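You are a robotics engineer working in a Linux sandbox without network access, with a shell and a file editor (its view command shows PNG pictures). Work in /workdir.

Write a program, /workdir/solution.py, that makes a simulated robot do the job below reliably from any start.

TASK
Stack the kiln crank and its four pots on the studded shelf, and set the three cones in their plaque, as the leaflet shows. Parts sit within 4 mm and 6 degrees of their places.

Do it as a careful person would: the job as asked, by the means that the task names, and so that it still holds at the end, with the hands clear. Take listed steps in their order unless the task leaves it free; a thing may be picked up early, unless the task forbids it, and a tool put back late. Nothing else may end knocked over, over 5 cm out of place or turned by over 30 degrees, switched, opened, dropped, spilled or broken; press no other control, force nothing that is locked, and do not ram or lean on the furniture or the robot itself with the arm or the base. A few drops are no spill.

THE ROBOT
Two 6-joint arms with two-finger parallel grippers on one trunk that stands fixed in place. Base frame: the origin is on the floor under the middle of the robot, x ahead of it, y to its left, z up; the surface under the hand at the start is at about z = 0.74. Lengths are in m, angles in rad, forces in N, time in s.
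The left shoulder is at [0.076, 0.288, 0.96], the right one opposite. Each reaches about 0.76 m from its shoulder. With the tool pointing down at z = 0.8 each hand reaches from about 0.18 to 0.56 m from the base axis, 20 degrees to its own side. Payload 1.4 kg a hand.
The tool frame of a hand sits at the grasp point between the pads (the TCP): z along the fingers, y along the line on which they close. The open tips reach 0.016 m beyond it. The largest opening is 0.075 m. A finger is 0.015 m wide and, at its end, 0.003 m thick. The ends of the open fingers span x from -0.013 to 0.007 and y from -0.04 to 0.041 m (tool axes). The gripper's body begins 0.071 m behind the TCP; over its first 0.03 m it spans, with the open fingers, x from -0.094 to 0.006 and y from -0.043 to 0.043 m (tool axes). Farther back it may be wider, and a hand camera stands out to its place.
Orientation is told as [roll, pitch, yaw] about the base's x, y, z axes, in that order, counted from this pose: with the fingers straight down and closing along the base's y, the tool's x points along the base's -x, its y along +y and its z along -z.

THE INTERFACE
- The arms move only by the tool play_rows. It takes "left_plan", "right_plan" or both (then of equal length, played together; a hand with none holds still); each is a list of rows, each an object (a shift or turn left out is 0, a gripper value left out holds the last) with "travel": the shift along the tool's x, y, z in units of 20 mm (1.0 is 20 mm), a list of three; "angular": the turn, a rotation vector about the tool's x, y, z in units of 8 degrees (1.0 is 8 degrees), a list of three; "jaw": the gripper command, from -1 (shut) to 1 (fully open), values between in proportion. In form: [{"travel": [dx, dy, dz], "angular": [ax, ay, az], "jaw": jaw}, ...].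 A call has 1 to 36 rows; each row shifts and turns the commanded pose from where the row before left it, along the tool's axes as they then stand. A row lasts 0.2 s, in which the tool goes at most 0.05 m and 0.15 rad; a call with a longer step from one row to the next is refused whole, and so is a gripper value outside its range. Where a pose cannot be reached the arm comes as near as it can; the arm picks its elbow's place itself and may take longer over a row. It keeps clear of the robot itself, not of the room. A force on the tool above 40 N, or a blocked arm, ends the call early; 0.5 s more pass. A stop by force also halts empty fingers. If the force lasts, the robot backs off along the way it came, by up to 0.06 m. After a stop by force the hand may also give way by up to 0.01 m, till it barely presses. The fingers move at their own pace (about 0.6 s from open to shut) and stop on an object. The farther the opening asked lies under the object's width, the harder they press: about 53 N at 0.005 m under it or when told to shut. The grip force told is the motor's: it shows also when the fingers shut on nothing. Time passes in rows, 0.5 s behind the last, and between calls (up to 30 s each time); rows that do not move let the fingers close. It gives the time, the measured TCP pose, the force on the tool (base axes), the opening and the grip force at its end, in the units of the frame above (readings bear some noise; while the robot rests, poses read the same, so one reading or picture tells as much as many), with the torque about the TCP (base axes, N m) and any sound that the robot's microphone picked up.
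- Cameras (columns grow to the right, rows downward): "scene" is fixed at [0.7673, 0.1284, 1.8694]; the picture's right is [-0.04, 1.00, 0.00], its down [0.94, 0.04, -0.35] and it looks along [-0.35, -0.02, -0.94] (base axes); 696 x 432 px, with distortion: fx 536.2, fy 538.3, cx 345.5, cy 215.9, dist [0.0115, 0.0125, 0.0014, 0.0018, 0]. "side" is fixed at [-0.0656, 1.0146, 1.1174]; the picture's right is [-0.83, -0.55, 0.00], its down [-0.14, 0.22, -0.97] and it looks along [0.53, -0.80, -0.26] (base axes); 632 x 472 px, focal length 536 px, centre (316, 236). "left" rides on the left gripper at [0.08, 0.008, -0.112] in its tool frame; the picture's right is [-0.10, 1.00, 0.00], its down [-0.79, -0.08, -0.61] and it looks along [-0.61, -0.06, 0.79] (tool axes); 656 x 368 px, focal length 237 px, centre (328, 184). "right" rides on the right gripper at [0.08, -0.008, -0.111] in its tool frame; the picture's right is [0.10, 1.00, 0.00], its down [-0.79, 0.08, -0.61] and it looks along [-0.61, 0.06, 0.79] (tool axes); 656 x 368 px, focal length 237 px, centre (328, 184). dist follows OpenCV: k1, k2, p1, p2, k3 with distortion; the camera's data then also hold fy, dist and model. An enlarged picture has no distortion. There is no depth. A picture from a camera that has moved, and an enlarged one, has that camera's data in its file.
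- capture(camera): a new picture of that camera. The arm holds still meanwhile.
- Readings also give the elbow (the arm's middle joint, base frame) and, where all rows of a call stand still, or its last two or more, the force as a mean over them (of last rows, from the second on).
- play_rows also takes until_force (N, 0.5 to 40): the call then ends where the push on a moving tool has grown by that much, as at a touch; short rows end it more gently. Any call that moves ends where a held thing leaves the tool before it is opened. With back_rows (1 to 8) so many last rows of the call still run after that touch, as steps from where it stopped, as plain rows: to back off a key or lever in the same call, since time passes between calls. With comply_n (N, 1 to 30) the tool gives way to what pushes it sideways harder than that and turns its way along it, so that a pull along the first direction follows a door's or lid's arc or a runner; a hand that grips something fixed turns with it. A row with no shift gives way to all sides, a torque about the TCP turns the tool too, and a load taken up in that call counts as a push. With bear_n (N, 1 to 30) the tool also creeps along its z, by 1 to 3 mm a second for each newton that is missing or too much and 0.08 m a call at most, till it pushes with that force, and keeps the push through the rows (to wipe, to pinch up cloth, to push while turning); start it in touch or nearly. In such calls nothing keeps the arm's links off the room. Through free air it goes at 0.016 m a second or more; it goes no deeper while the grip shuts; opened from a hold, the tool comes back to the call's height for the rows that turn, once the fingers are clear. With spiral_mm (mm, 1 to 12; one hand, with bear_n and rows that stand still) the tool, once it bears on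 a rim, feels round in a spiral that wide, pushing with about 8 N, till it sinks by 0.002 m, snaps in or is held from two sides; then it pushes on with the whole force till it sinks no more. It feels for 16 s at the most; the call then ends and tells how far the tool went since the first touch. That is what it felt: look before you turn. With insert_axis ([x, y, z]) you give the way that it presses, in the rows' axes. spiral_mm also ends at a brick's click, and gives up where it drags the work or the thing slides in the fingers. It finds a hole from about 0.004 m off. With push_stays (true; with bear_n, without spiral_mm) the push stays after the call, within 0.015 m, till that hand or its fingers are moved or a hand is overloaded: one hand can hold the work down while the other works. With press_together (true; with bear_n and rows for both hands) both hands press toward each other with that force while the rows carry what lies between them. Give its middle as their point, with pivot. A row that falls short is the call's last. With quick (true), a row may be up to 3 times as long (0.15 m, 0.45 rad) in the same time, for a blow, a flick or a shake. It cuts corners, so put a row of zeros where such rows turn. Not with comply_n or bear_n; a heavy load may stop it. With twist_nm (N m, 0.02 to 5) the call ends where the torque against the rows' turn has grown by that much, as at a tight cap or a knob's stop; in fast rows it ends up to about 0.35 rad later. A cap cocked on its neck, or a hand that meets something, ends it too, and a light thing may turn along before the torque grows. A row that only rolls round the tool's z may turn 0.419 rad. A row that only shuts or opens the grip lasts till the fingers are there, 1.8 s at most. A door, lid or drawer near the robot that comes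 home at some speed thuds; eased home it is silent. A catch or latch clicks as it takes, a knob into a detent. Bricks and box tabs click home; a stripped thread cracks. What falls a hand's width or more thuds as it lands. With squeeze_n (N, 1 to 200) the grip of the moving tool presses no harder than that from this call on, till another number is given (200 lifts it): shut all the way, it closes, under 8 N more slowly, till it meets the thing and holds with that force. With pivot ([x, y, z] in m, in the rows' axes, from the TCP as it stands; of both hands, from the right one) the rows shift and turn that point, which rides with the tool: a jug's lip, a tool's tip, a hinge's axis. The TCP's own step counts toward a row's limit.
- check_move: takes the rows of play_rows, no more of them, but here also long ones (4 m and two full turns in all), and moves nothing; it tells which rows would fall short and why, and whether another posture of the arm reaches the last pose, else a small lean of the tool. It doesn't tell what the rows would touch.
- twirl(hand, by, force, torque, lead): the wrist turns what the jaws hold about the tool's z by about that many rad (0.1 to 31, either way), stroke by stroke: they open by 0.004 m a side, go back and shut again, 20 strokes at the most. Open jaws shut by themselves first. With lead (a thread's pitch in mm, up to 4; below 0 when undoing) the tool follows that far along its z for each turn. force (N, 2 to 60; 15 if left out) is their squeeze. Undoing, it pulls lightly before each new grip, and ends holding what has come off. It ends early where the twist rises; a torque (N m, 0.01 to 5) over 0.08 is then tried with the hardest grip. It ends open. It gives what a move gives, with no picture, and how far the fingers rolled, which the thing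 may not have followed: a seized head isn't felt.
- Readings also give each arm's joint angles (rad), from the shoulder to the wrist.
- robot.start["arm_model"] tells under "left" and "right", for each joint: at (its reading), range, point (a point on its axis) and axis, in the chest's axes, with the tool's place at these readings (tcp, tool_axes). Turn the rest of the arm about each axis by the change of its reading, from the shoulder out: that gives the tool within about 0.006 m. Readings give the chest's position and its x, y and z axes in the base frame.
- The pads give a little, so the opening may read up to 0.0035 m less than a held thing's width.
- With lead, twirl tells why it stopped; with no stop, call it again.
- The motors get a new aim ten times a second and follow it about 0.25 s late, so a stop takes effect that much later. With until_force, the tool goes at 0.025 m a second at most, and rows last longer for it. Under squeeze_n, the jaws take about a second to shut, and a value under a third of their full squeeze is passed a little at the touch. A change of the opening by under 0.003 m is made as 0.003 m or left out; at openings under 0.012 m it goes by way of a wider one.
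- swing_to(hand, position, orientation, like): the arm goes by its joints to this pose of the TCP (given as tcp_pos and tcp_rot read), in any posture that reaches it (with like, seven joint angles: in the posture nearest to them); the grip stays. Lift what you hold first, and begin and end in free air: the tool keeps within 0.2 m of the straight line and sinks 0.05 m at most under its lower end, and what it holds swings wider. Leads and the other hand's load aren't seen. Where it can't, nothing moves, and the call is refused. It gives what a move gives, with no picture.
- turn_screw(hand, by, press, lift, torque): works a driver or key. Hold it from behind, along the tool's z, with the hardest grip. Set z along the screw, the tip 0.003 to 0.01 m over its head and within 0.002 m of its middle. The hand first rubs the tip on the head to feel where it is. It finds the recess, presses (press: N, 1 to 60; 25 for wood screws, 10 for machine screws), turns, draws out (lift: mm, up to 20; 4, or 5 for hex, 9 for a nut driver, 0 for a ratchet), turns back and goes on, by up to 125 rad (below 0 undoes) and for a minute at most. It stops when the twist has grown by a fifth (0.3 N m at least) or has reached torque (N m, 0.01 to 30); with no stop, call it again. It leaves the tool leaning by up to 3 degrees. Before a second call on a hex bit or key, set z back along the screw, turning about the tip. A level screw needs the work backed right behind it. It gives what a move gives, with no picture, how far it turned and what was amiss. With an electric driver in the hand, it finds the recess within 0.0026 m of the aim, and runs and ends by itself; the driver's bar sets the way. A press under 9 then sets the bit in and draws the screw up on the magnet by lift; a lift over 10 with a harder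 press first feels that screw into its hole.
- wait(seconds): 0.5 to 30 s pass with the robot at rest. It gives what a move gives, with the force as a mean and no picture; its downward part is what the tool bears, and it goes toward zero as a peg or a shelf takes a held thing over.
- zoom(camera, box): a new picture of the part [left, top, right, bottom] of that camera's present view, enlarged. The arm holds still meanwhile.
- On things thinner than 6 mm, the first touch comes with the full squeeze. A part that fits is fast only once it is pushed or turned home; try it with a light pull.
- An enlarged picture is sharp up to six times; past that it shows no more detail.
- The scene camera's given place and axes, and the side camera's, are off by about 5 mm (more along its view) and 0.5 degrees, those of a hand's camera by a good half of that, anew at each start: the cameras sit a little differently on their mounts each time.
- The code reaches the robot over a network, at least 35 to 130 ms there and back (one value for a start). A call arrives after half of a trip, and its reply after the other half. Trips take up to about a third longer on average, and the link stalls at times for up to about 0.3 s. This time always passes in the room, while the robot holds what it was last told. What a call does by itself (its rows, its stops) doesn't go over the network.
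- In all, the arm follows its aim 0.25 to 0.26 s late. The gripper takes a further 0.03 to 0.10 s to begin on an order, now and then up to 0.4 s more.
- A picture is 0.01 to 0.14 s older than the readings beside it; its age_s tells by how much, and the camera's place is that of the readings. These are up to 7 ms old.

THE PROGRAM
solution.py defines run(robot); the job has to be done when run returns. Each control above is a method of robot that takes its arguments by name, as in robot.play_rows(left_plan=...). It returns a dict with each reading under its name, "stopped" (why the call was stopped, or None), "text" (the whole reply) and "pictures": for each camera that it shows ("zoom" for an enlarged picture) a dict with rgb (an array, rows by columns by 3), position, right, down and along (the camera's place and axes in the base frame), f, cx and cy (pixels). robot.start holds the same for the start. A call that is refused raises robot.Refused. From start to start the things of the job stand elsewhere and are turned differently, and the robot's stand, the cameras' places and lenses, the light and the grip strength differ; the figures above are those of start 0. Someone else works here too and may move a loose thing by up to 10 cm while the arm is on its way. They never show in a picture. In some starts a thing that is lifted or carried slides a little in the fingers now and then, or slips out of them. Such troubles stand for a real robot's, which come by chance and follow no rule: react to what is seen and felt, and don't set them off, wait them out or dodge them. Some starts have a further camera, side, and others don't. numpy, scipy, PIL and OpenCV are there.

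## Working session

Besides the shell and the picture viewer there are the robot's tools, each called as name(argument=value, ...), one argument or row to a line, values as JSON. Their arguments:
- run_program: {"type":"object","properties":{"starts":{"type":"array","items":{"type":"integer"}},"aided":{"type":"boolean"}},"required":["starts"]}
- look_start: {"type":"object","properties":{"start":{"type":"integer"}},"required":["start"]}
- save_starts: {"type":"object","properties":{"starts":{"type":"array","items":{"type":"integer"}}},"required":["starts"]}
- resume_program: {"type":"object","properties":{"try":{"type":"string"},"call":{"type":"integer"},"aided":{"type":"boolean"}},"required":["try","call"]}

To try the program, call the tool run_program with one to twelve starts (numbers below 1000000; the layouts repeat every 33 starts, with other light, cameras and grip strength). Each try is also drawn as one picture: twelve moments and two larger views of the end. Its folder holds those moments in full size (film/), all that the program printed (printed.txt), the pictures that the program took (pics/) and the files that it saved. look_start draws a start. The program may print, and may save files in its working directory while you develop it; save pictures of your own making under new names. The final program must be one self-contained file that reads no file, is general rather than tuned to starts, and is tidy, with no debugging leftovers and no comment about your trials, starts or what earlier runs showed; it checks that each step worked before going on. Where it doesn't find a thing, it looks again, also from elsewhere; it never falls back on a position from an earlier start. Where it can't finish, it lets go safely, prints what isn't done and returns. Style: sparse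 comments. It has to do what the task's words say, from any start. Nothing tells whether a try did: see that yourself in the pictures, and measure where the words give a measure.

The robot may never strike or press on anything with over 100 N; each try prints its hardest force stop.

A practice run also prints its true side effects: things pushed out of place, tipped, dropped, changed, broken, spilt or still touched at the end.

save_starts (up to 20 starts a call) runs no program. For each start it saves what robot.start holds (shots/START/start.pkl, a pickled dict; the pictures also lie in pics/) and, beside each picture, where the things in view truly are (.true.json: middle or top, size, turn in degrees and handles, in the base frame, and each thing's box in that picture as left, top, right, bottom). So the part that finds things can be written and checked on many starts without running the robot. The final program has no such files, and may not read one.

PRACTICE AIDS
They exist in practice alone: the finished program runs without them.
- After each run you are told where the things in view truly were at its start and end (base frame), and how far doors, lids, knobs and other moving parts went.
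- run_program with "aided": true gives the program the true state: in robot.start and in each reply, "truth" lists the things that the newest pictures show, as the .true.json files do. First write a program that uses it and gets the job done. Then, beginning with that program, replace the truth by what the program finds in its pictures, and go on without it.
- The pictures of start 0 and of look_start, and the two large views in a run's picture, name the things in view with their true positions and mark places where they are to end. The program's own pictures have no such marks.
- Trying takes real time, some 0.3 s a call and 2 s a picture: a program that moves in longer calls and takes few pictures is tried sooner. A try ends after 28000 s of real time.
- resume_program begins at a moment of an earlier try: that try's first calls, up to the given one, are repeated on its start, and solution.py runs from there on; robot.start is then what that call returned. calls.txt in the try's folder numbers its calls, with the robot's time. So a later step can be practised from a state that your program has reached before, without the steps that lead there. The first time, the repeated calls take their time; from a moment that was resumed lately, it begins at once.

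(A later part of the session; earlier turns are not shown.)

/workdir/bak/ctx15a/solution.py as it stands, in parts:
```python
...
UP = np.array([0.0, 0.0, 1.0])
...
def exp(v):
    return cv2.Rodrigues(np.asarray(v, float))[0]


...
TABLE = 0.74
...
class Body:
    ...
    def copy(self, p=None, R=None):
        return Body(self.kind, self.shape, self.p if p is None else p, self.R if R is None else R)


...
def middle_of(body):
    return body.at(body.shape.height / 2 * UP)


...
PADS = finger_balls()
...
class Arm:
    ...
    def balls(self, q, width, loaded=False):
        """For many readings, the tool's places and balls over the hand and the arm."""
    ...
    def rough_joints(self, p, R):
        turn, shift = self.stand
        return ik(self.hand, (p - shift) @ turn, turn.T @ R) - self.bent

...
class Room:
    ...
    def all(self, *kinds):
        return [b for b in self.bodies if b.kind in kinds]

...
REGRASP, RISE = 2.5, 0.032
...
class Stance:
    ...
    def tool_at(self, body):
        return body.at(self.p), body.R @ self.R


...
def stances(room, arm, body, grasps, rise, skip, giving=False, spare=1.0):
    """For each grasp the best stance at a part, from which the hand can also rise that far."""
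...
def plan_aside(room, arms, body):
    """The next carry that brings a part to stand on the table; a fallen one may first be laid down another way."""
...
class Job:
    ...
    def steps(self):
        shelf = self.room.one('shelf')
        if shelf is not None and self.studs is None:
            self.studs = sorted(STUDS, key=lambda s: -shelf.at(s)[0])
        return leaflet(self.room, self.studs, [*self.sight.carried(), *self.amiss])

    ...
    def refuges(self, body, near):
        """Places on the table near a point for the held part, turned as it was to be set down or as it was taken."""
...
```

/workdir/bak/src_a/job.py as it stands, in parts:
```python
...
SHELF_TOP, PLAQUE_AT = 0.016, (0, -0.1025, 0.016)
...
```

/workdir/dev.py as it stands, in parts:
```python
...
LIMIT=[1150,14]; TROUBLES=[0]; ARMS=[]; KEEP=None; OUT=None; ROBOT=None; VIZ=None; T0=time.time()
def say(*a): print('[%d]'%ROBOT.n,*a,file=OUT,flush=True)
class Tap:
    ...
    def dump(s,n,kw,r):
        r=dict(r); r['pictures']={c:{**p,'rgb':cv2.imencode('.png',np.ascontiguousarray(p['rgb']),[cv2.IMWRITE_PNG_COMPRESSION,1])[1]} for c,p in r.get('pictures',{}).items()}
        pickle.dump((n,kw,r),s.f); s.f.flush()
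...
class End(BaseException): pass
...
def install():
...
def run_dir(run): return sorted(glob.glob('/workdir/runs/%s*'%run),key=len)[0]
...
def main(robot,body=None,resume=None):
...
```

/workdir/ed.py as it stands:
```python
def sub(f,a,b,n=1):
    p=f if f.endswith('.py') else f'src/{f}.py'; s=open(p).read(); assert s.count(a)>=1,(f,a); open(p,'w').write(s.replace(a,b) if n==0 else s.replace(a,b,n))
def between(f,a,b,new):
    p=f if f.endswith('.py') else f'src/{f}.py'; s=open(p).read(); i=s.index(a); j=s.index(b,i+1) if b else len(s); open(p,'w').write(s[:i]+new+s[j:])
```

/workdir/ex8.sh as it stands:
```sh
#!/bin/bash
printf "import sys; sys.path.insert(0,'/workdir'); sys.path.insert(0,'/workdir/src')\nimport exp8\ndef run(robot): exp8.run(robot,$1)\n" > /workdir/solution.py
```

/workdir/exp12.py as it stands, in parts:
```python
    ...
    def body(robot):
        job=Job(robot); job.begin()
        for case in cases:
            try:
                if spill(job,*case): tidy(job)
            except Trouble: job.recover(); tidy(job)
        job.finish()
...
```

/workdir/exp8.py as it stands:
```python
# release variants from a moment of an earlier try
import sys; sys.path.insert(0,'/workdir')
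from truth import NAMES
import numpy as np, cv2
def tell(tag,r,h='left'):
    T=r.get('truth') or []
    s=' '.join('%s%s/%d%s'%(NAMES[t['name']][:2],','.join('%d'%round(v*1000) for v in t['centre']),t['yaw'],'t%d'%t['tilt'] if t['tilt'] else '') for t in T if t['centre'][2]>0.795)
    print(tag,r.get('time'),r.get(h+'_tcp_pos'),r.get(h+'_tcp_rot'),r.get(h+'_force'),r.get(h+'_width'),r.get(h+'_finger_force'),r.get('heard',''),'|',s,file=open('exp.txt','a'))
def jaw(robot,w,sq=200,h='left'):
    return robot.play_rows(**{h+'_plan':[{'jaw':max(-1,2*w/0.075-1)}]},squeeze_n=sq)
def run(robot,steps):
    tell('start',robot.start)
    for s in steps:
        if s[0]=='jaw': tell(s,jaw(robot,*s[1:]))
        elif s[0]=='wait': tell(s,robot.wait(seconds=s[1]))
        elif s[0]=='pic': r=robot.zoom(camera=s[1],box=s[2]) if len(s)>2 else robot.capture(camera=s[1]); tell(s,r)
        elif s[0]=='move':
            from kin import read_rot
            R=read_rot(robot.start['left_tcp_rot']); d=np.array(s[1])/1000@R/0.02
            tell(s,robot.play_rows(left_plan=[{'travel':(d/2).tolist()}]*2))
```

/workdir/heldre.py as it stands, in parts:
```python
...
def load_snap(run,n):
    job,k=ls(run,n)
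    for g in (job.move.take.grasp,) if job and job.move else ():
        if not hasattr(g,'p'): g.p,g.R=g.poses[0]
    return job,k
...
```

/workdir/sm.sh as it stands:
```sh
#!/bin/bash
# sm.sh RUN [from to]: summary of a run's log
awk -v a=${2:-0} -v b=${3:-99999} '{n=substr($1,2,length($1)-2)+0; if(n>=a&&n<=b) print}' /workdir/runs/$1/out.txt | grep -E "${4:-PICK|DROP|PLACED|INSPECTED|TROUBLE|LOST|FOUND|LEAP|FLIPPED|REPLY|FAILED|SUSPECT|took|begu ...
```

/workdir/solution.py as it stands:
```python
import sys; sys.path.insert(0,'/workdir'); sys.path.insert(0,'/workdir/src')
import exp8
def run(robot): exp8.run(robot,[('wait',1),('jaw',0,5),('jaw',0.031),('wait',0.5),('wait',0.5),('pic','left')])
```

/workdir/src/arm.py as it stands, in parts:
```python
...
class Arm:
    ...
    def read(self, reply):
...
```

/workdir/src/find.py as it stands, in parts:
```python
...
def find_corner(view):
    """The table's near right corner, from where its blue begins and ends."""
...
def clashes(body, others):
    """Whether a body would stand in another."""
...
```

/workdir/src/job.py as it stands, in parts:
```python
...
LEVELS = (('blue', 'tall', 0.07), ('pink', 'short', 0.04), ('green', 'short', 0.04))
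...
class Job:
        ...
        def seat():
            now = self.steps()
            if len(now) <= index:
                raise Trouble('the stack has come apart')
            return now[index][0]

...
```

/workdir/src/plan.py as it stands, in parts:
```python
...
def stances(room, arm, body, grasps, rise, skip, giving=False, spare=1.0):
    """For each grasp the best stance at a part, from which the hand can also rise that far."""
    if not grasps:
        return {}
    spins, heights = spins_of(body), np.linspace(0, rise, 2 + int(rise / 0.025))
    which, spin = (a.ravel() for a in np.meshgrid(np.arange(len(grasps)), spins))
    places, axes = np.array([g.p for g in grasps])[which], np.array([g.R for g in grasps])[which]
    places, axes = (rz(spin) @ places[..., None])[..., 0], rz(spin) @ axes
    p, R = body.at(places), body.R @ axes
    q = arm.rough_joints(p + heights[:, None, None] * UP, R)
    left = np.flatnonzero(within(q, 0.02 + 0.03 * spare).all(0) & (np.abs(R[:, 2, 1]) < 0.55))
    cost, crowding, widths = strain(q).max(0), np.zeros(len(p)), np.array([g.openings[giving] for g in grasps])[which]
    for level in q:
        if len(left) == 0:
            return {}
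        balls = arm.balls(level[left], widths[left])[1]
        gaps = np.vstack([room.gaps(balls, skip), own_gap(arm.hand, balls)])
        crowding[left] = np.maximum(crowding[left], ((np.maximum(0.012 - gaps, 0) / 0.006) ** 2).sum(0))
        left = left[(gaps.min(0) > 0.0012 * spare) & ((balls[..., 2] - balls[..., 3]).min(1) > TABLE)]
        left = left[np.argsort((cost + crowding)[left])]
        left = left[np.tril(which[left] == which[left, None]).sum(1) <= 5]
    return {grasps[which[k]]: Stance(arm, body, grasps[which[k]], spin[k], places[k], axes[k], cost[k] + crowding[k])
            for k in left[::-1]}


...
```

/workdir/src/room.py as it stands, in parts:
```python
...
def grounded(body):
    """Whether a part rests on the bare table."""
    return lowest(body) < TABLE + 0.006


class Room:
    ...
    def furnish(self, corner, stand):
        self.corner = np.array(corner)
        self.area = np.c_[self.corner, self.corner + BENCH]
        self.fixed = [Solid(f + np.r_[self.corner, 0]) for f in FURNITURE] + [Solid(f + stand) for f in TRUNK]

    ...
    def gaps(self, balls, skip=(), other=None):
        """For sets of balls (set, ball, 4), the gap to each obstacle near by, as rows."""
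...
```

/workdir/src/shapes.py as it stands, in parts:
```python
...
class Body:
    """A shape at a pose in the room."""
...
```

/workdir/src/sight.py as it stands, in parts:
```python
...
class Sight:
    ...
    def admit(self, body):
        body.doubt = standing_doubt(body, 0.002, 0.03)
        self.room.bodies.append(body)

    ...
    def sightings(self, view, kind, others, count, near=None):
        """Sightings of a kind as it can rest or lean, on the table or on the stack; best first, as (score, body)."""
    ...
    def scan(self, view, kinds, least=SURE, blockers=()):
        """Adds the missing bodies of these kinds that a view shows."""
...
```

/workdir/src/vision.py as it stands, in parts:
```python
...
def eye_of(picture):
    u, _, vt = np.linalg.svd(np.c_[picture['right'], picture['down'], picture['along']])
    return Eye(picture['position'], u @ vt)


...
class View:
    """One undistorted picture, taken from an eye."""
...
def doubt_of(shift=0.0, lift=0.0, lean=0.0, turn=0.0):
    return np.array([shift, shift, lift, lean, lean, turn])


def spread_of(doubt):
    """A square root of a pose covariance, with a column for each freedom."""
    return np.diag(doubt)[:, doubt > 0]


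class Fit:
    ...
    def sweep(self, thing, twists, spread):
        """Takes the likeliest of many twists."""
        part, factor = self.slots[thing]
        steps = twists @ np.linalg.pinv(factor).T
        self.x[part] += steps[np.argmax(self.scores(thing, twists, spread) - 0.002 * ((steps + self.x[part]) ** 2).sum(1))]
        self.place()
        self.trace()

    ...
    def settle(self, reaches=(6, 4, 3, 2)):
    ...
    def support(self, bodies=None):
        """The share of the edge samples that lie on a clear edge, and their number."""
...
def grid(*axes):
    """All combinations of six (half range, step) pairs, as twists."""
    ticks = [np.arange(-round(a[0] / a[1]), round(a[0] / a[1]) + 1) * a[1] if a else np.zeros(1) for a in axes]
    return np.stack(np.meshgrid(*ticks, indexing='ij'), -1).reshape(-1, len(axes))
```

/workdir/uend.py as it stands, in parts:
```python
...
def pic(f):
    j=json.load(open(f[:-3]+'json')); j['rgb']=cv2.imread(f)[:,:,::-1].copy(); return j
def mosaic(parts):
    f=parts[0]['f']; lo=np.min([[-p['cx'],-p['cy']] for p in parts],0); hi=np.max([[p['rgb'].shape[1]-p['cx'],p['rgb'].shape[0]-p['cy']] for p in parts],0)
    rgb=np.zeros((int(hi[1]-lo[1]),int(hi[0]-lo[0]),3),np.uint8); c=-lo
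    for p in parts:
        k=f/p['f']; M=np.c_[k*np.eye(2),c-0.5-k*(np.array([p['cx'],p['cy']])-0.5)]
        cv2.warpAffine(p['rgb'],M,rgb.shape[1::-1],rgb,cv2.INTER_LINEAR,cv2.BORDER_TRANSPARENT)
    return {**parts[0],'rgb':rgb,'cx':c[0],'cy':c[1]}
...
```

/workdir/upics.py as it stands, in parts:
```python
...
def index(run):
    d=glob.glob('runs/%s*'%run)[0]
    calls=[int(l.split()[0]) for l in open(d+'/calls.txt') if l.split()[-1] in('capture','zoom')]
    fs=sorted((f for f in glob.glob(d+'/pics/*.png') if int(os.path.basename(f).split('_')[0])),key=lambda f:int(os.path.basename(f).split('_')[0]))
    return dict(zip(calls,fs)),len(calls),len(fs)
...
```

```bash
cd /workdir; cat runs/046_start354/exp.txt; cat runs/046_start354/calls.txt | tail -8
```

```text
start 833.6 [0.5187, 0.1358, 0.9517] [-0.03, -0.504, -0.007] [-2.2, 0.9, 0.8] 0.0213 43.5  | ta444,196,801/-75 ta554,137,801/19 ta447,71,801/-124 se473,119,884/152 pi482,135,853/160 sh448,72,868/-11 sh553,138,920/41 sh448,72,920/-38 se500,136,936/-88 gr482,135,905/-41 sh444,196,868/-17 sh554,137,868/-136 sh443,196,920/-56 se500,135,832/-88
('wait', 1) 835.2 [0.5186, 0.1358, 0.9519] [-0.03, -0.504, -0.007] [-0.6, 0.8, 1.2] 0.0213 43.1  | ta444,196,801/-75 ta554,137,801/19 ta447,71,801/-124 se473,119,884/152 pi482,135,853/160 sh448,72,868/-11 sh553,138,920/41 sh448,72,920/-38 se500,136,936/-88 gr482,135,905/-41 sh444,196,868/-17 sh554,137,868/-136 sh443,196,920/-56 se500,135,832/-88
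('jaw', 0, 5) 836.5 [0.519, 0.1359, 0.9518] [-0.029, -0.504, -0.005] [-0.7, 0.8, 1.2] 0.0218 8.1  | ta444,196,801/-75 ta554,137,801/19 ta447,71,801/-124 se473,119,884/152 pi482,135,853/160 sh448,72,868/-11 sh553,138,920/41 sh448,72,920/-38 se500,136,936/-88 gr482,135,905/-41 sh444,196,868/-17 sh554,137,868/-136 sh444,196,920/-56 se500,135,832/-88
('jaw', 0.031) 837.6 [0.5184, 0.1359, 0.9497] [-0.026, -0.501, -0.007] [-1.6, -0.2, -0.2] 0.0308 0.1  | ta444,196,801/-75 ta554,137,801/19 ta447,71,801/-124 se473,119,884/152 pi482,135,853/160 sh448,72,868/-11 sh553,137,920/41 sh448,72,920/-38 se501,135,936/-89 gr482,135,905/-41 sh444,196,868/-17 sh554,137,868/-136 sh444,196,920/-56 se500,135,832/-88
('wait', 0.5) 838.9 [0.5185, 0.136, 0.9497] [-0.026, -0.501, -0.007] [-1.7, 1.0, -0.1] 0.0308 0.2  | ta444,196,801/-75 ta554,137,801/19 ta447,71,801/-124 se473,119,884/152 pi482,135,853/160 sh448,72,868/-11 sh553,137,920/41 sh448,72,920/-38 se501,135,936/-89 gr482,135,905/-41 sh444,196,868/-17 sh554,137,868/-136 sh444,196,920/-56 se500,135,832/-88
('wait', 0.5) 840.0 [0.5185, 0.136, 0.9497] [-0.026, -0.501, -0.007] [-0.5, 0.3, -0.2] 0.0308 0.1  | ta444,196,801/-75 ta554,137,801/19 ta447,71,801/-124 se473,119,884/152 pi482,135,853/160 sh448,72,868/-11 sh553,137,920/41 sh448,72,920/-38 se501,135,936/-89 gr482,135,905/-41 sh444,196,868/-17 sh554,137,868/-136 sh444,196,920/-56 se500,135,832/-88
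('pic', 'left') None None None None None None  | ta444,196,801/-75 ta554,137,801/19 ta447,71,801/-124 se473,119,884/152 pi482,135,853/160 sh448,72,868/-11 sh553,137,920/41 sh448,72,920/-38 se501,135,936/-89 gr482,135,905/-41 sh444,196,868/-17 sh554,137,868/-136 sh444,196,920/-56 se500,135,832/-88
489 832.5 s play_rows
490 833.6 s play_rows
491 835.2 s wait
492 836.5 s play_rows
493 837.6 s play_rows
494 838.9 s wait
495 840.0 s wait
496 840.1 s capture
```

```bash
cd /workdir && python - <<'E'
s=open('exp8.py').read()
s=s.replace("tell(s,robot.play_rows(left_plan=[{'travel':(d/2).tolist()}]*2))","n=s[2] if len(s)>2 else 2; tell(s,robot.play_rows(left_plan=[{'travel':(d/n).tolist()}]*n))")
s=s.replace("if t['centre'][2]>0.795)","if t['centre'][2]>0.895 or t['tilt'])")
open('exp8.py','w').write(s)
E
./ex8.sh "[('wait',1),('jaw',0.031),('move',(0,0,32),8),('wait',0.5),('wait',0.5)]"
```

```text
(no output)
```

resume_program(
  try="045_start354",
  call=490,
  aided=true,
)

```text
start 354: the program ran to its end; ended at 841 s after 5 calls; force stops 0; side effects: none; picture: runs/047_start354/film.png
truly, at the start (base frame, m): studded kiln shelf middle [0.46, 0.135, 0.752], turned -88.0 degrees; blue sake cup middle [0.546, -0.184, 0.768], turned 7.0 degrees; tall crank pillar middle [0.469, -0.226, 0.785], turned -121.0 degrees; tall crank pillar middle [0.258, -0.124, 0.785], turned -43.0 degrees; tall crank pillar middle [0.496, -0.331, 0.785], turned -171.0 degrees; three-armed setter middle [0.365, 0.359, 0.746], turned -94.0 degrees; pink ramekin middle [0.431, -0.055, 0.755], turned 128.0 degrees; short crank pillar middle [0.444, -0.142, 0.77], turned -28.0 degrees; short crank pillar middle [0.563, -0.067, 0.77], turned 24.0 degrees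; short crank pillar middle [0.573, -0.273, 0.77], turned -86.0 degrees; three-armed setter middle [0.523, 0.362, 0.746], turned -90.0 degrees; green ramekin middle [0.401, -0.308, 0.755], turned -103.0 degrees; short crank pillar middle [0.275, 0.241, 0.77], turned -34.0 degrees; short crank pillar middle [0.29, 0.056, 0.77], turned 178.0 degrees; short crank pillar middle [0.323, -0.269, 0.77], turned -88.0 degrees; three-armed setter middle [0.395, 0.561, 0.746], turned 38.0 degrees
truly, at the end (base frame, m): studded kiln shelf middle [0.46, 0.135, 0.752], turned -88.0 degrees; blue sake cup middle [0.481, 0.135, 0.784], turned 23.0 degrees; tall crank pillar middle [0.444, 0.196, 0.801], turned -75.0 degrees; tall crank pillar middle [0.554, 0.137, 0.801], turned 19.0 degrees; tall crank pillar middle [0.447, 0.071, 0.801], turned -124.0 degrees; three-armed setter middle [0.473, 0.119, 0.884], turned 152.0 degrees; pink ramekin middle [0.482, 0.135, 0.853], turned 160.0 degrees; short crank pillar middle [0.448, 0.072, 0.868], turned -11.0 degrees; short crank pillar middle [0.553, 0.137, 0.92], turned 41.0 degrees; short crank pillar middle [0.448, 0.072, 0.92], turned -38.0 degrees; three-armed setter middle [0.5, 0.135, 0.936], turned -89.0 degrees; green ramekin middle [0.482, 0.135, 0.905], turned -41.0 degrees; short crank pillar middle [0.444, 0.196, 0.868], turned -17.0 degrees; short crank pillar middle [0.554, 0.137, 0.868], turned -136.0 degrees; short crank pillar middle [0.444, 0.196, 0.92], turned -56.0 degrees; three-armed setter middle [0.5, 0.135, 0.832], turned -88.0 degrees
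```

```bash
cd /workdir; cat runs/047_start354/exp.txt
```

```text
start 833.6 [0.5187, 0.1358, 0.9517] [-0.03, -0.504, -0.007] [-2.2, 0.9, 0.8] 0.0213 43.5  | sh553,138,920/41 sh448,72,920/-38 se500,136,936/-88 gr482,135,905/-41 sh443,196,920/-56
('wait', 1) 835.2 [0.5186, 0.1358, 0.9519] [-0.03, -0.504, -0.007] [-0.7, 0.8, 1.3] 0.0213 43.1  | sh553,138,920/41 sh448,72,920/-38 se500,136,936/-88 gr482,135,905/-41 sh443,196,920/-56
('jaw', 0.031) 836.2 [0.5194, 0.1361, 0.9506] [-0.028, -0.503, -0.005] [-2.2, 1.5, -0.6] 0.0314 0.0  | sh553,137,920/41 sh448,72,920/-38 se500,135,936/-89 gr482,135,905/-41 sh444,196,920/-56
('move', (0, 0, 32), 8) 838.5 [0.5188, 0.1364, 0.98] [-0.028, -0.504, -0.007] [-1.6, 0.6, -0.9] 0.0314 0.0  | sh553,137,920/41 sh448,72,920/-38 se500,135,936/-89 gr482,135,905/-41 sh444,196,920/-56
('wait', 0.5) 839.6 [0.5189, 0.1364, 0.9799] [-0.028, -0.504, -0.007] [-1.8, 1.1, -0.3] 0.0314 0.2  | sh553,137,920/41 sh448,72,920/-38 se500,135,936/-89 gr482,135,905/-41 sh444,196,920/-56
('wait', 0.5) 840.7 [0.5189, 0.1364, 0.9799] [-0.028, -0.504, -0.007] [-0.6, 0.3, -0.4] 0.0314 0.1  | sh553,137,920/41 sh448,72,920/-38 se500,135,936/-89 gr482,135,905/-41 sh444,196,920/-56
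```

```bash
cd /workdir && cp bak/ctx15a/solution.py solution.py && cat > asidetest.py <<'E'
# offline: the top setter is lifted off again; is there a place for it when it lies a little off in the fingers?
import sys,time; import dev; from dev import *
np.set_printoptions(precision=1)
for run in sys.argv[1:]:
    job=None
    for f in sorted(glob.glob(run_dir(run)+'/snap/*.pkl')):
        j,_=load_snap(run,int(f[-8:-4])); st=j.steps(); k=next((k for k,(g,p) in enumerate(st) if p is None),None)
        if k is not None and st[k][0].kind=='yellow' and not any(a.held for a in j.arms): job=j; break
    if job is None: print(run,'no snap'); continue
    room=job.room; top=max(room.all('setter'),key=lambda b:b.p[2]); t=time.time(); m=plan_aside(room,job.arms,top)
    if m is None: print(run,'no move'); continue
    job.move=m; arm=m.take.arm; g=m.take.grasp; out=[]
    for dz,pitch in ((0,0),(-2,0),(-3.5,0),(0,0.04),(0,-0.04),(0,0.1),(0,-0.1)):
        h=copy.copy(g); T=exp(pitch*g.R[:,1]); h.R=T@g.R; h.p=g.point+T@(g.p-g.point)+dz/1000*UP
        ok=next((1 for spot in job.refuges(top,middle_of(m.goal)) if stances(room,arm,spot,[h],RISE,[top],True,0.0)),0); out.append(ok)
    p,R=m.give.tool_at(m.goal); b=arm.balls(arm.rough_joints(p,R)[None],0.031)[1][0]; low=b[:,2]-b[:,3]-TABLE
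    print(run,'tilt %d'%math.degrees(math.acos(-g.R[2,2])),'cost %.1f+%.1f'%(m.take.cost,m.give.cost),'fingers %.1f rest %.1f'%(1000*low[:2*len(PADS)].min(),1000*low[2*len(PADS):].min()),out,'%.0fs'%(time.time()-t),flush=True)
E
ls -d runs/02[48]_* runs/030_* | tr '\n' ' '; echo; (timeout 170 python asidetest.py 024_start14 024_start15 024_start17 024_start20 024_start22 & timeout 170 python asidetest.py 028_start25 028_start27 030_start31 024_start11 024_start18; wait)
```

```text
runs/024_start11 runs/024_start12 runs/024_start14 runs/024_start15 runs/024_start16 runs/024_start17 runs/024_start18 runs/024_start20 runs/024_start21 runs/024_start22 runs/028_start25 runs/028_start26 runs/028_start27 runs/028_start28 runs/028_start29 runs/028_start30 runs/030_start14 runs/030_start16 runs/030_start25 runs/030_start29 runs/030_start30 runs/030_start31 runs/030_start32 runs/030_start6 
024_start14 tilt 35 cost 0.2+0.0 fingers 1.9 rest 48.9 [1, 0, 0, 1, 1, 1, 1] 1s
028_start25 tilt 19 cost 0.1+0.0 fingers 2.0 rest 79.9 [1, 1, 0, 1, 1, 1, 1] 1s
024_start15 tilt 35 cost 0.2+0.0 fingers 1.9 rest 48.9 [1, 0, 0, 1, 1, 1, 1] 1s
028_start27 tilt 35 cost 0.0+0.0 fingers 1.9 rest 48.9 [1, 0, 0, 1, 1, 1, 1] 1s
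024_start17 tilt 27 cost 0.1+0.0 fingers 2.0 rest 65.9 [1, 0, 0, 1, 1, 1, 1] 1s
030_start31 tilt 19 cost 0.1+0.0 fingers 2.0 rest 79.9 [1, 1, 0, 1, 1, 1, 1] 1s
024_start11 tilt 35 cost 0.3+0.0 fingers 1.9 rest 48.9 [1, 0, 0, 1, 1, 1, 1] 1s
024_start20 tilt 27 cost 0.2+0.0 fingers 2.0 rest 65.9 [1, 0, 0, 1, 1, 1, 1] 1s
024_start22 tilt 19 cost 0.1+0.0 fingers 2.0 rest 79.9 [1, 1, 0, 1, 1, 1, 1] 1s
024_start18 tilt 50 cost 0.0+0.0 fingers 1.7 rest 9.7 [1, 0, 0, 1, 1, 1, 0] 1s
```

```bash
cd /workdir && python - <<'E'
from ed import *
sub('plan','''        left = left[(gaps.min(0) > 0.0012 * spare) & ((balls[..., 2] - balls[..., 3]).min(1) > TABLE)]
''','''        balls[:, :2 * len(PADS), 2] += 0.004 * (1 - spare)  # fingers that hold a part deep down may touch the table first
        left = left[(gaps.min(0) > 0.0012 * spare) & ((balls[..., 2] - balls[..., 3]).min(1) > TABLE)]
''')
E
cat > t354.py <<'E'
import sys,time; import dev; from dev import *
exec(open('uend.py').read().split('ims=[]')[0]); np.set_printoptions(precision=1,suppress=True)
m,_,_=index('045_start354'); P=mosaic([pic(m[k]) for k in range(659,668)]); eye=eye_of(P); view=View(P,eye)
job,_=load_snap('024_start15',400); room=job.room; sight=job.sight
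room.furnish(find_corner(view),np.zeros(3)); room.bodies=[]
R=rz(math.radians(-88)); o=np.array([0.46,0.135,TABLE])+R@[0,0.0222,0]
mk=lambda k,l:Body(k,SHAPES[k],o+R@np.array(l,float),R)
B=[mk('shelf',(0,0,0))]; z=SHELF_TOP
for pot,pil,h in LEVELS[:2]:
    B.append(mk(pot,(0,0,z))); B+=[mk(pil,st+z*UP) for st in STUDS]; z+=h; B.append(mk('setter',(0,0,z))); z+=PLATE
B+=[mk('green',(0,0,z))]
fit=Fit([view],B,{},spread_of(doubt_of(0.006,0.012,0.01,0.01))); fit.sweep(eye,grid(*[(0.03,0.003)]*2,0,0,0,0),4); fit.settle((6,5,4,3,2)); print(fit.support())
for b in B: sight.admit(b)
sight.scan(view,['rack','plaque','yellow','setter',*CONES])
for sc,b in sight.sightings(view,'short',room.bodies,3)[:5]:
    print('%.2f'%sc,mm(b.p),math.degrees(b.lean),b.R[:,2]*100)
    if sc>0.5 and not clashes(b,room.bodies): sight.admit(b)
print([(b.kind,mm(b.p)) for b in room.bodies[len(B):]])
pickle.dump([(b.kind,b.p,b.R) for b in room.bodies]+[room.corner],open('tmp/r354.pkl','wb'))
cv2.imwrite('tmp/a.png',P['rgb'][:,:,::-1])
for b in room.all('short'):
    if b.lean>LEVEL:
        t=time.time(); print(mm(b.p),[len(stances(room,a,b,FALLEN_GRASPS['short'],0.04,[b])) for a in job.arms],plan_aside(room,job.arms,b),time.time()-t)
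E
timeout 250 python t354.py
```

```text
(np.float32(0.6129054), 1003)
0.85 [533.   67.9 768.4] 90.06896539456541 [-33.2  94.3  -0.1]
0.85 [533.   67.9 768.4] 90.06896539456541 [-33.2  94.3  -0.1]
0.85 [533.   67.9 768.4] 90.06896539456541 [-33.2  94.3  -0.1]
0.83 [533.3  67.9 768.4] 90.0 [-34.2  94.    0. ]
0.76 [533.4  66.4 766.6] 97.4027640312379 [-34.9  92.8 -12.9]
[('rack', array([325.5, -40.4, 740. ])), ('plaque', array([282. , 153.2, 740. ])), ('yellow', array([ 329., -183.,  740.])), ('setter', array([366.5, 447.4, 740. ])), ('red', array([327.5, -76.4, 745.1])), ('teal', array([327.4,  -4.4, 745.1])), ('purple', array([327.5, -40.4, 745.1])), ('short', array([533. ,  67.9, 768.4]))]
[533.   67.9 768.4] [0, 0] None 0.10984516143798828
```

View /workdir/tmp/a.png

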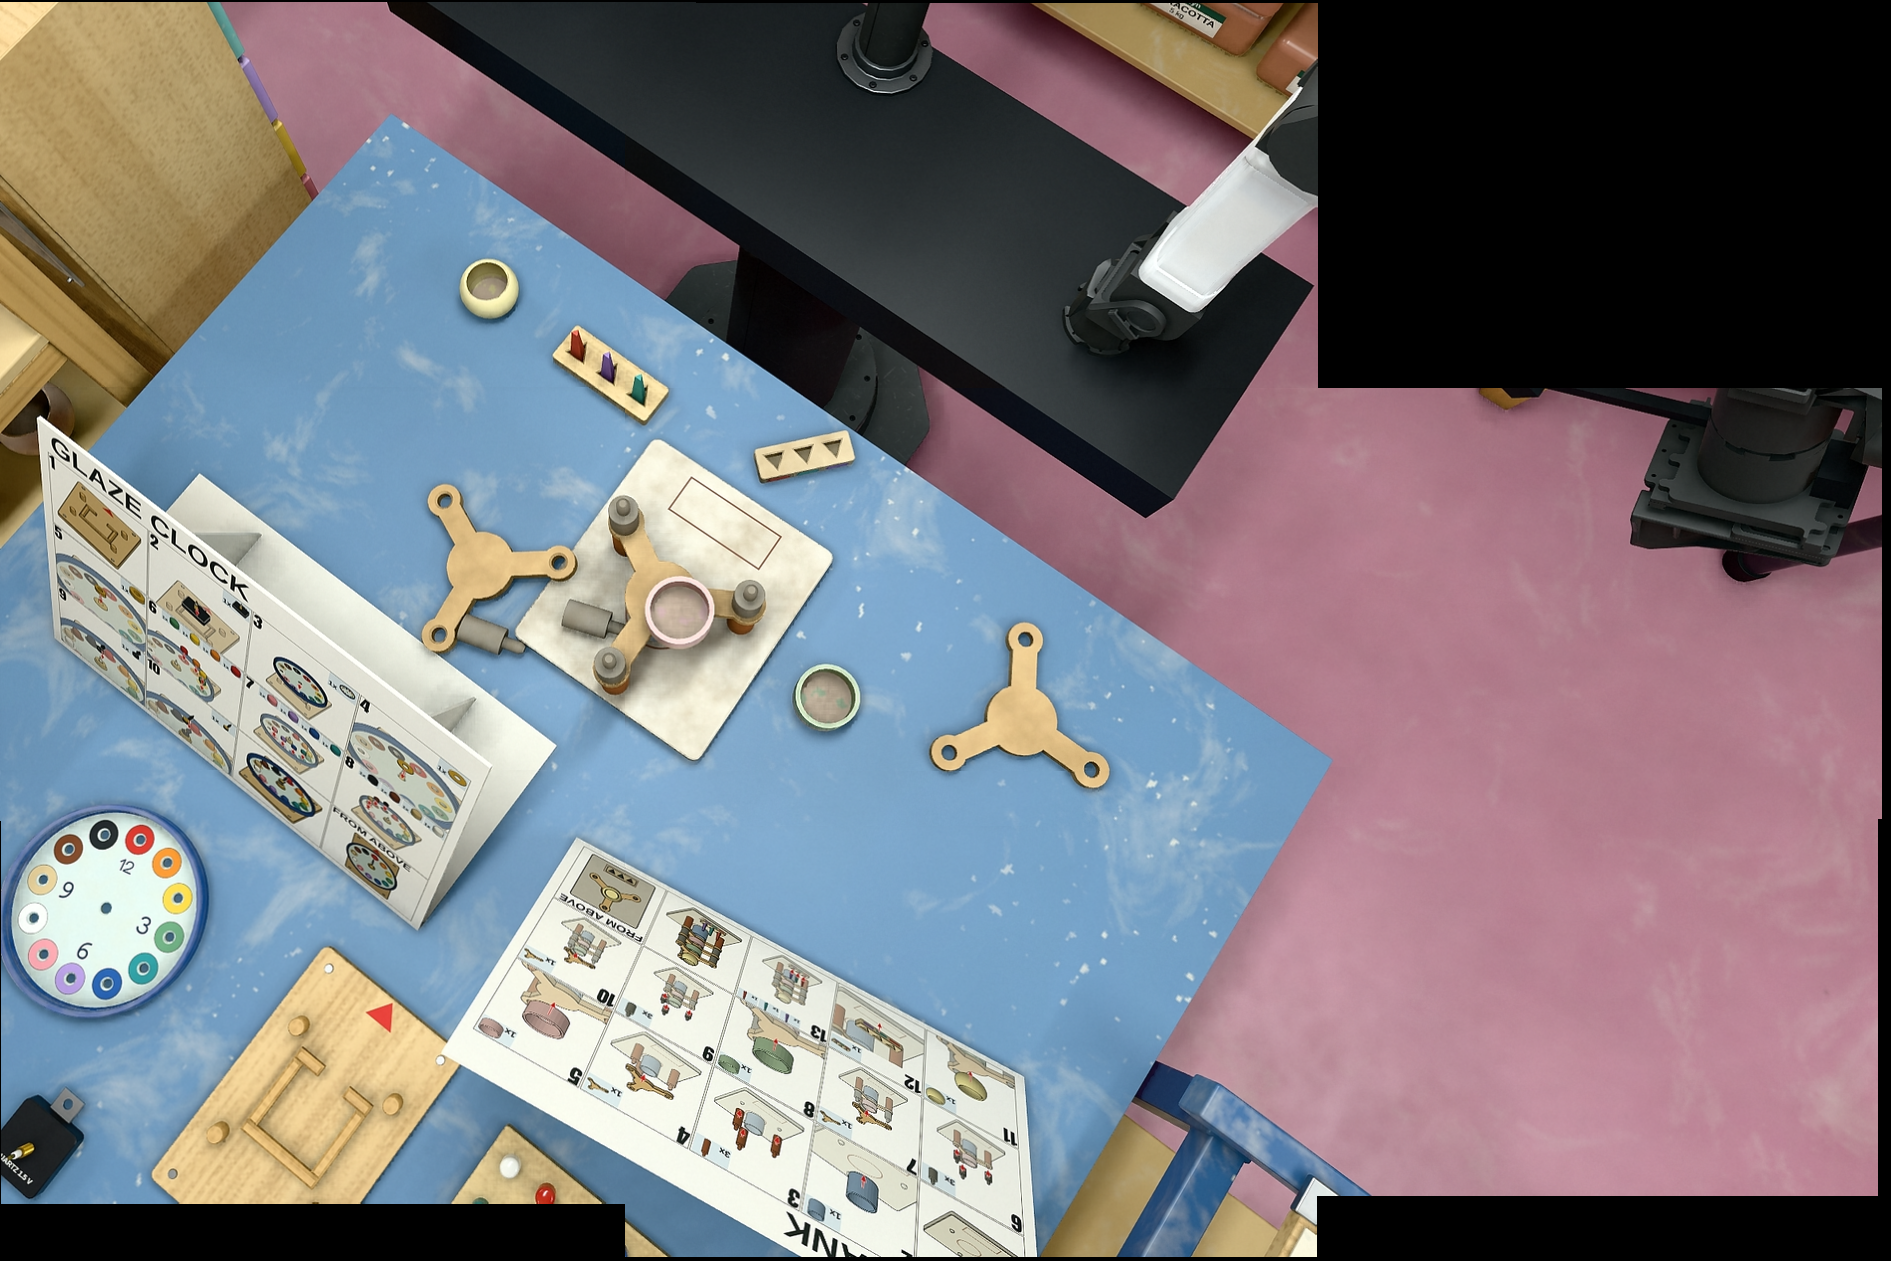

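```bash
cd /workdir && (timeout 170 python asidetest.py 024_start14 024_start17 024_start22 & timeout 170 python asidetest.py 028_start27 024_start11 024_start18; wait); python build.py && diff bak/ctx15a/solution.py solution.py; mkdir -p bak/ctx15b && cp -r src solution.py bak/ctx15b/; grep -n "#" solution.py | cut -c1-170; head -22 solution.py; grep -nE "open\(|/workdir|pickle|truth|sleep" solution.py
```

```text
024_start14 tilt 35 cost 0.2+0.0 fingers 1.9 rest 48.9 [1, 1, 1, 1, 1, 1, 1] 1s
028_start27 tilt 35 cost 0.0+0.0 fingers 1.9 rest 48.9 [1, 1, 1, 1, 1, 1, 1] 1s
024_start11 tilt 35 cost 0.3+0.0 fingers 1.9 rest 48.9 [1, 1, 1, 1, 1, 1, 1] 1s
024_start17 tilt 27 cost 0.1+0.0 fingers 2.0 rest 65.9 [1, 1, 1, 1, 1, 1, 1] 1s
024_start18 tilt 50 cost 0.0+0.0 fingers 1.7 rest 9.7 [1, 1, 1, 1, 1, 1, 0] 1s
024_start22 tilt 19 cost 0.1+0.0 fingers 2.0 rest 79.9 [1, 1, 1, 1, 1, 1, 1] 1s
dups set()
unused ['run']
long lines 0 lines 2521
1556a1557
>         balls[:, :2 * len(PADS), 2] += 0.004 * (1 - spare)  # fingers that hold a part deep down may touch the table first
18:# Kinematics
25:LOW = np.array([-2.5, -1.535, BEND + 0.2, -1.535, -1.535, -2.059])  # a straighter elbow is sluggish
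132:# Shapes of the parts
135:PAINT = 0.0013  # the table's coat hides this much of what stands on it
440:# Fitting shapes to pictures
776:# Finding parts
778:# Log red/green, log blue/green and log green, all against the table's: middles and spreads.
980:# The arms
995:STICTION = np.array([0.0013, 0.0058, 0.0025, 0.002, 0.0017, 0.0015])  # how far each joint trails its aim
1280:# Obstacles and routes
1289:# What stands round the work, from the table's near right corner.
1441:# Grasps and carries
1448:ROOMS = ((0.02, 0), (0.011, 0.8))  # spare openings round a part, and their costs
1557:        balls[:, :2 * len(PADS), 2] += 0.004 * (1 - spare)  # fingers that hold a part deep down may touch the table first
1668:# Keeping the map
1672:PLAY = np.array([0.0012, 0.0006, 0.0004, 0.008, 0.008, 0.025])  # how a held part may lie off its grip
1985:        for cone in seated:  # it has little play in its socket
2014:# The job
2019:GROPES = (0, -0.0017, 0.0017, 0, -0.0033, 0.0033)  # aims along the line of sight for a part that catches
2274:                arm.bearing = False  # the hand would spring up if it let go of a weight
2277:            for _ in range(4 * on_pegs):  # pillars that are pushed aslant would rock once the setter is let go
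2315:            arm.grip(0, EASED)  # it sinks flat in a loose grip; let go with a jolt, it would shake the stack apart
2500:        for _ in range(3):  # the joints' friction can pass for a touch
"""Stacks the kiln crank and its pots on the shelf, and sets the cones in their plaque.

Edge models of the parts are fitted to the pictures. The fits keep a map of the table up to date and teach each arm
where its hand truly is; the next step always follows from what the map shows to be unfinished."""
import copy
import heapq
import math
from contextlib import suppress
from itertools import permutations, product

import cv2
import numpy as np
from scipy.spatial import ConvexHull
from scipy.spatial.distance import cdist
from scipy.spatial.transform import Rotation


# Kinematics

R0 = np.diag([-1.0, 1.0, -1.0])
UP = np.array([0.0, 0.0, 1.0])
SIDE = {'left': 1.0, 'right': -1.0}
```

```bash
cd /workdir && cat > exp13.py <<'E'
# dev only: the green pot is set off its place and overlooked till the top setter is on; that setter is then gripped deep
import sys; sys.path.insert(0,'/workdir')
import dev; from dev import *
def run(robot):
    if not hasattr(Job,'place1'):
        if not getattr(J,'installed',0): install(); J.installed=1
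        Job.place1,Job.loose1,Job.pick1=Job.place,Job.loose,Job.pick
    st={'off':0,'blind':False}
    def place(job,give,seat):
        b=give.arm.held
        if b.kind=='green' and not grounded(seat()) and not st['off']:
            st.update(off=1,blind=True); say('EXP green off')
            return Job.place1(job,give,lambda:seat().copy(seat().p+[0.0032,0.0032,0]))
        r=Job.place1(job,give,seat)
        if b.kind=='setter' and b.p[2]>0.92: st['blind']=False; say('EXP top on')
        return r
    def loose(job): return {b:ok or (st['blind'] and b.kind=='green') for b,ok in Job.loose1(job).items() if not(st['blind'] and b.kind=='green')}
    def pick(job,m):
        if m.body.kind=='yellow': say('EXP yellow next'); raise End()
        if m.body.kind=='setter' and m.body.p[2]>0.92: m.take.p=m.take.p-0.0025*UP; say('EXP deep')
        return Job.pick1(job,m)
    Job.place,Job.loose,Job.pick=place,loose,pick
    dev.LIMIT[:]=[800,6]
    dev.main(robot)
E
cat > solution.py <<'E'
import sys; sys.path.insert(0,'/workdir')
import exp13
def run(robot): exp13.run(robot)
E
python -c "import exp13"
```

```text
(no output)
```

run_program(
  starts=[344,355],
  aided=true,
)

```text
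start 344: the program ran to its end; ended at 906 s after 636 calls; force stops 0; side effects: none; picture: runs/048_start344/film.png
truly, at the start (base frame, m): studded kiln shelf middle [0.527, 0.206, 0.752], turned -88.0 degrees; blue sake cup middle [0.529, -0.151, 0.768], turned 69.0 degrees; tall crank pillar middle [0.481, 0.063, 0.785], turned 166.0 degrees; tall crank pillar middle [0.618, -0.029, 0.785], turned -123.0 degrees; tall crank pillar middle [0.556, -0.05, 0.785], turned -118.0 degrees; three-armed setter middle [0.384, 0.407, 0.746], turned 88.0 degrees; pink ramekin middle [0.456, -0.271, 0.755], turned -180.0 degrees; short crank pillar middle [0.59, 0.05, 0.77], turned 165.0 degrees; short crank pillar middle [0.438, -0.209, 0.77], turned -115.0 degrees; short crank pillar middle [0.349, 0.001, 0.77], turned -45.0 degrees; three-armed setter middle [0.562, 0.406, 0.746], turned -87.0 degrees; green ramekin middle [0.539, -0.268, 0.755], turned 136.0 degrees; short crank pillar middle [0.358, 0.103, 0.77], turned -36.0 degrees; short crank pillar middle [0.319, 0.054, 0.77], turned 56.0 degrees; short crank pillar middle [0.493, -0.025, 0.77], turned 54.0 degrees; three-armed setter middle [0.409, 0.613, 0.746], turned 179.0 degrees
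truly, at the end (base frame, m): studded kiln shelf middle [0.527, 0.206, 0.752], turned -88.0 degrees; blue sake cup middle [0.549, 0.205, 0.784], turned 71.0 degrees; tall crank pillar middle [0.62, 0.209, 0.801], turned -178.0 degrees; tall crank pillar middle [0.511, 0.269, 0.801], turned -92.0 degrees; tall crank pillar middle [0.515, 0.144, 0.801], turned -86.0 degrees; three-armed setter middle [0.539, 0.222, 0.832], turned 32.0 degrees; pink ramekin middle [0.55, 0.207, 0.853], turned -118.0 degrees; short crank pillar middle [0.621, 0.211, 0.92], turned 166.0 degrees; short crank pillar middle [0.51, 0.268, 0.92], turned -84.0 degrees; short crank pillar middle [0.511, 0.268, 0.868], turned -28.0 degrees; three-armed setter middle [0.567, 0.208, 0.884], turned -87.0 degrees; green ramekin middle [0.549, 0.207, 0.905], turned -162.0 degrees; short crank pillar middle [0.62, 0.21, 0.868], turned -20.0 degrees; short crank pillar middle [0.516, 0.144, 0.868], turned 88.0 degrees; short crank pillar middle [0.517, 0.143, 0.92], turned 55.0 degrees; three-armed setter middle [0.541, 0.19, 0.936], turned 153.0 degrees
dev abort

start 355: the program ran to its end; ended at 744 s after 510 calls; force stops 0; side effects: none; picture: runs/048_start355/film.png
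truly, at the start (base frame, m): studded kiln shelf middle [0.453, 0.162, 0.752], turned -89.0 degrees; blue sake cup middle [0.582, -0.335, 0.768], turned 171.0 degrees; tall crank pillar middle [0.393, -0.305, 0.785], turned 85.0 degrees; tall crank pillar middle [0.319, -0.189, 0.785], turned 68.0 degrees; tall crank pillar middle [0.379, -0.235, 0.785], turned 0.0 degrees; three-armed setter middle [0.354, 0.369, 0.746], turned 5.0 degrees; pink ramekin middle [0.39, -0.158, 0.755], turned -97.0 degrees; short crank pillar middle [0.435, -0.058, 0.77], turned -1.0 degrees; short crank pillar middle [0.312, -0.131, 0.77], turned -101.0 degrees; short crank pillar middle [0.562, 0.024, 0.77], turned 169.0 degrees; three-armed setter middle [0.527, 0.373, 0.746], turned -88.0 degrees; green ramekin middle [0.527, -0.21, 0.755], turned -135.0 degrees; short crank pillar middle [0.255, -0.199, 0.77], turned 148.0 degrees; short crank pillar middle [0.267, -0.074, 0.77], turned -42.0 degrees; short crank pillar middle [0.286, 0.151, 0.77], turned 95.0 degrees; three-armed setter middle [0.423, 0.564, 0.746], turned -165.0 degrees
truly, at the end (base frame, m): studded kiln shelf middle [0.453, 0.162, 0.752], turned -89.0 degrees; blue sake cup middle [0.474, 0.163, 0.784], turned -143.0 degrees; tall crank pillar middle [0.439, 0.099, 0.801], turned 130.0 degrees; tall crank pillar middle [0.547, 0.164, 0.801], turned 113.0 degrees; tall crank pillar middle [0.437, 0.225, 0.801], turned 31.0 degrees; three-armed setter middle [0.492, 0.162, 0.832], turned -89.0 degrees; pink ramekin middle [0.476, 0.163, 0.853], turned -81.0 degrees; short crank pillar middle [0.438, 0.224, 0.868], turned 15.0 degrees; short crank pillar middle [0.44, 0.099, 0.868], turned -70.0 degrees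; short crank pillar middle [0.438, 0.224, 0.92], turned 155.0 degrees; three-armed setter middle [0.493, 0.163, 0.936], turned -89.0 degrees; green ramekin middle [0.475, 0.162, 0.905], turned -104.0 degrees; short crank pillar middle [0.547, 0.163, 0.92], turned -152.0 degrees; short crank pillar middle [0.547, 0.163, 0.868], turned 4.0 degrees; short crank pillar middle [0.44, 0.1, 0.92], turned 66.0 degrees; three-armed setter middle [0.466, 0.146, 0.884], turned 151.0 degrees
dev abort
```

```bash
cd /workdir && cp bak/ctx15b/solution.py solution.py; for r in 048_start344 048_start355; do echo == $r; ./sm.sh $r 400 9999 "EXP|PICK|TROUBLE|LOST|FOUND|REPLY|Error|PLACED|INSPECTED|took|ABORT"; done
```

```text
== 048_start344
[406] EXP green off
[419] PLACED green [1.5 4.6 0. ] vs shelf [-4.1 2.2 150. ] yaw 0.0 t=1275
[419] PICK short left [588.3 42. 740. ] -> [618.8 201.9 890. ] tilt 41 pt [0. 0. 26.] cost 0.0+0.1
[446] PLACED short [0.5 0.8 0. ] vs shelf [-2.5 71.9 150. ] yaw -0.0 t=1338
[446] PICK short left [491.5 -33.6 740. ] -> [514.1 135. 890. ] tilt 28 pt [0. 0. 26.] cost 0.0+0.0
[475] PLACED short [-0.4 1.3 0. ] vs shelf [61.4 -35.6 150. ] yaw -0.0 t=1409
[475] PICK short left [436.2 -217.8 740. ] -> [509.6 260.2 890. ] tilt 46 pt [0. 0. 26.] cost 0.0+0.1
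[504] PLACED short [0.4 0.4 0. ] vs shelf [-62.7 -35.8 150. ] yaw 0.0 t=1479
[504] PICK setter left [407.6 622.6 740. ] -> [547.9 199.7 930. ] tilt 41 pt [0. 44. 6.] cost 0.0+0.0
[539] PLACED setter [-0.7 -0.1 0. ] vs shelf [-0.6 -0.4 190. ] yaw 1.9 t=1586
[539] EXP top on
[547] INSPECTED green AMISS [-3.9 2.6 150. ] in 8
[547] EXP deep
[547] PICK setter left [548.1 199.4 930. ] -> [415.5 489.5 740. ] tilt 35 pt [0. 44. 6.] cost 0.2+0.0
[574] PLACED setter [-2.1 -1.1 0. ] vs shelf [-290.5 -127.7 0. ] yaw -31.4 t=1673
[574] PICK green left [550. 202.8 890. ] -> [547.8 199.7 890. ] tilt 28 pt [0. 0. 17.] cost 1.5+1.4
[600] PLACED green [-0.4 -0.6 0. ] vs shelf [0. 0.1 150. ] yaw 0.0 t=1730
[600] PICK setter left [413.4 488.4 740. ] -> [547.8 199.4 930. ] tilt 35 pt [0. 44. 6.] cost 0.0+0.3
[634] PLACED setter [0.4 -1. 0. ] vs shelf [1.6 0.7 190. ] yaw 1.3 t=1817
[634] EXP top on
[636] INSPECTED green [0.9 -0.1 150. ] in 2
[636] EXP yellow next
[636] took 1821s
== 048_start355
[421] PLACED short [0.2 0. 0. ] vs shelf [0.1 72.6 150. ] yaw 0.0 t=1282
[421] PICK short left [283.1 149.1 740. ] -> [437. 96.4 890. ] tilt 20 pt [0. 0. 26.] cost 0.0+0.1
[448] PLACED short [0.6 -0.3 0. ] vs shelf [62.9 -35.6 150. ] yaw -0.0 t=1370
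[448] PICK short left [559.4 20.5 740. ] -> [435.4 221.3 890. ] tilt 35 pt [0. 0. 26.] cost 0.1+0.0
[479] PLACED short [0.9 -0.1 0. ] vs shelf [-62.2 -35. 150. ] yaw 0.0 t=1456
[479] PICK setter left [506.3 369.1 740. ] -> [472.6 159.1 930. ] tilt 28 pt [0. 44. 6.] cost 0.0+0.0
[510] PLACED setter [-0.1 0.1 0. ] vs shelf [0.4 0.1 190. ] yaw 0.3 t=1546
[510] EXP top on
[510] EXP yellow next
[510] took 1546s
```

```bash
cd /workdir; uptime; for b in 036 041 045; do for d in runs/${b}_*; do echo "$d $(date -r $(ls -tr $d/pics/*.png | head -1) +%H:%M) $(date -r $(ls -t $d/pics/*.png | head -1) +%H:%M) $(date -r $d/solution.py +%H:%M) $(date -r $d/film.png +%H:%M)"; done; done; cmp solution.py bak/ctx15b/solution.py && echo same
```

```text
 14:27:42 up 22:00,  0 users,  load average: 0.08, 0.07, 0.11
runs/036_start131 00:00 00:00 08:43 00:00
runs/036_start132 00:00 00:00 08:44 00:00
runs/036_start133 00:00 00:00 08:43 00:00
runs/036_start134 00:00 00:00 08:44 00:00
runs/036_start135 00:00 00:00 08:45 00:00
runs/036_start136 00:00 00:00 08:44 00:00
runs/036_start137 00:00 00:00 08:45 00:00
runs/036_start138 00:00 00:00 08:43 00:00
runs/036_start139 00:00 00:00 08:44 00:00
runs/036_start140 00:00 00:00 08:43 00:00
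runs/041_start205 00:00 00:00 11:07 00:00
runs/041_start207 00:00 00:00 11:07 00:00
runs/041_start208 00:00 00:00 11:09 00:00
runs/041_start209 00:00 00:00 11:08 00:00
runs/041_start210 00:00 00:00 11:08 00:00
runs/041_start211 00:00 00:00 11:07 00:00
runs/041_start214 00:00 00:00 11:08 00:00
runs/041_start217 00:00 00:00 11:07 00:00
runs/041_start224 00:00 00:00 11:08 00:00
runs/041_start230 00:00 00:00 11:09 00:00
runs/045_start344 00:00 00:00 12:32 00:00
runs/045_start345 00:00 00:00 12:31 00:00
runs/045_start347 00:00 00:00 12:34 00:00
runs/045_start348 00:00 00:00 12:34 00:00
runs/045_start349 00:00 00:00 12:31 00:00
runs/045_start350 00:00 00:00 12:34 00:00
runs/045_start351 00:00 00:00 12:34 00:00
runs/045_start353 00:00 00:00 12:32 00:00
runs/045_start354 00:00 00:00 12:31 00:00
runs/045_start355 00:00 00:00 12:31 00:00
runs/045_start357 00:00 00:00 12:32 00:00
runs/045_start359 00:00 00:00 12:32 00:00
same
```

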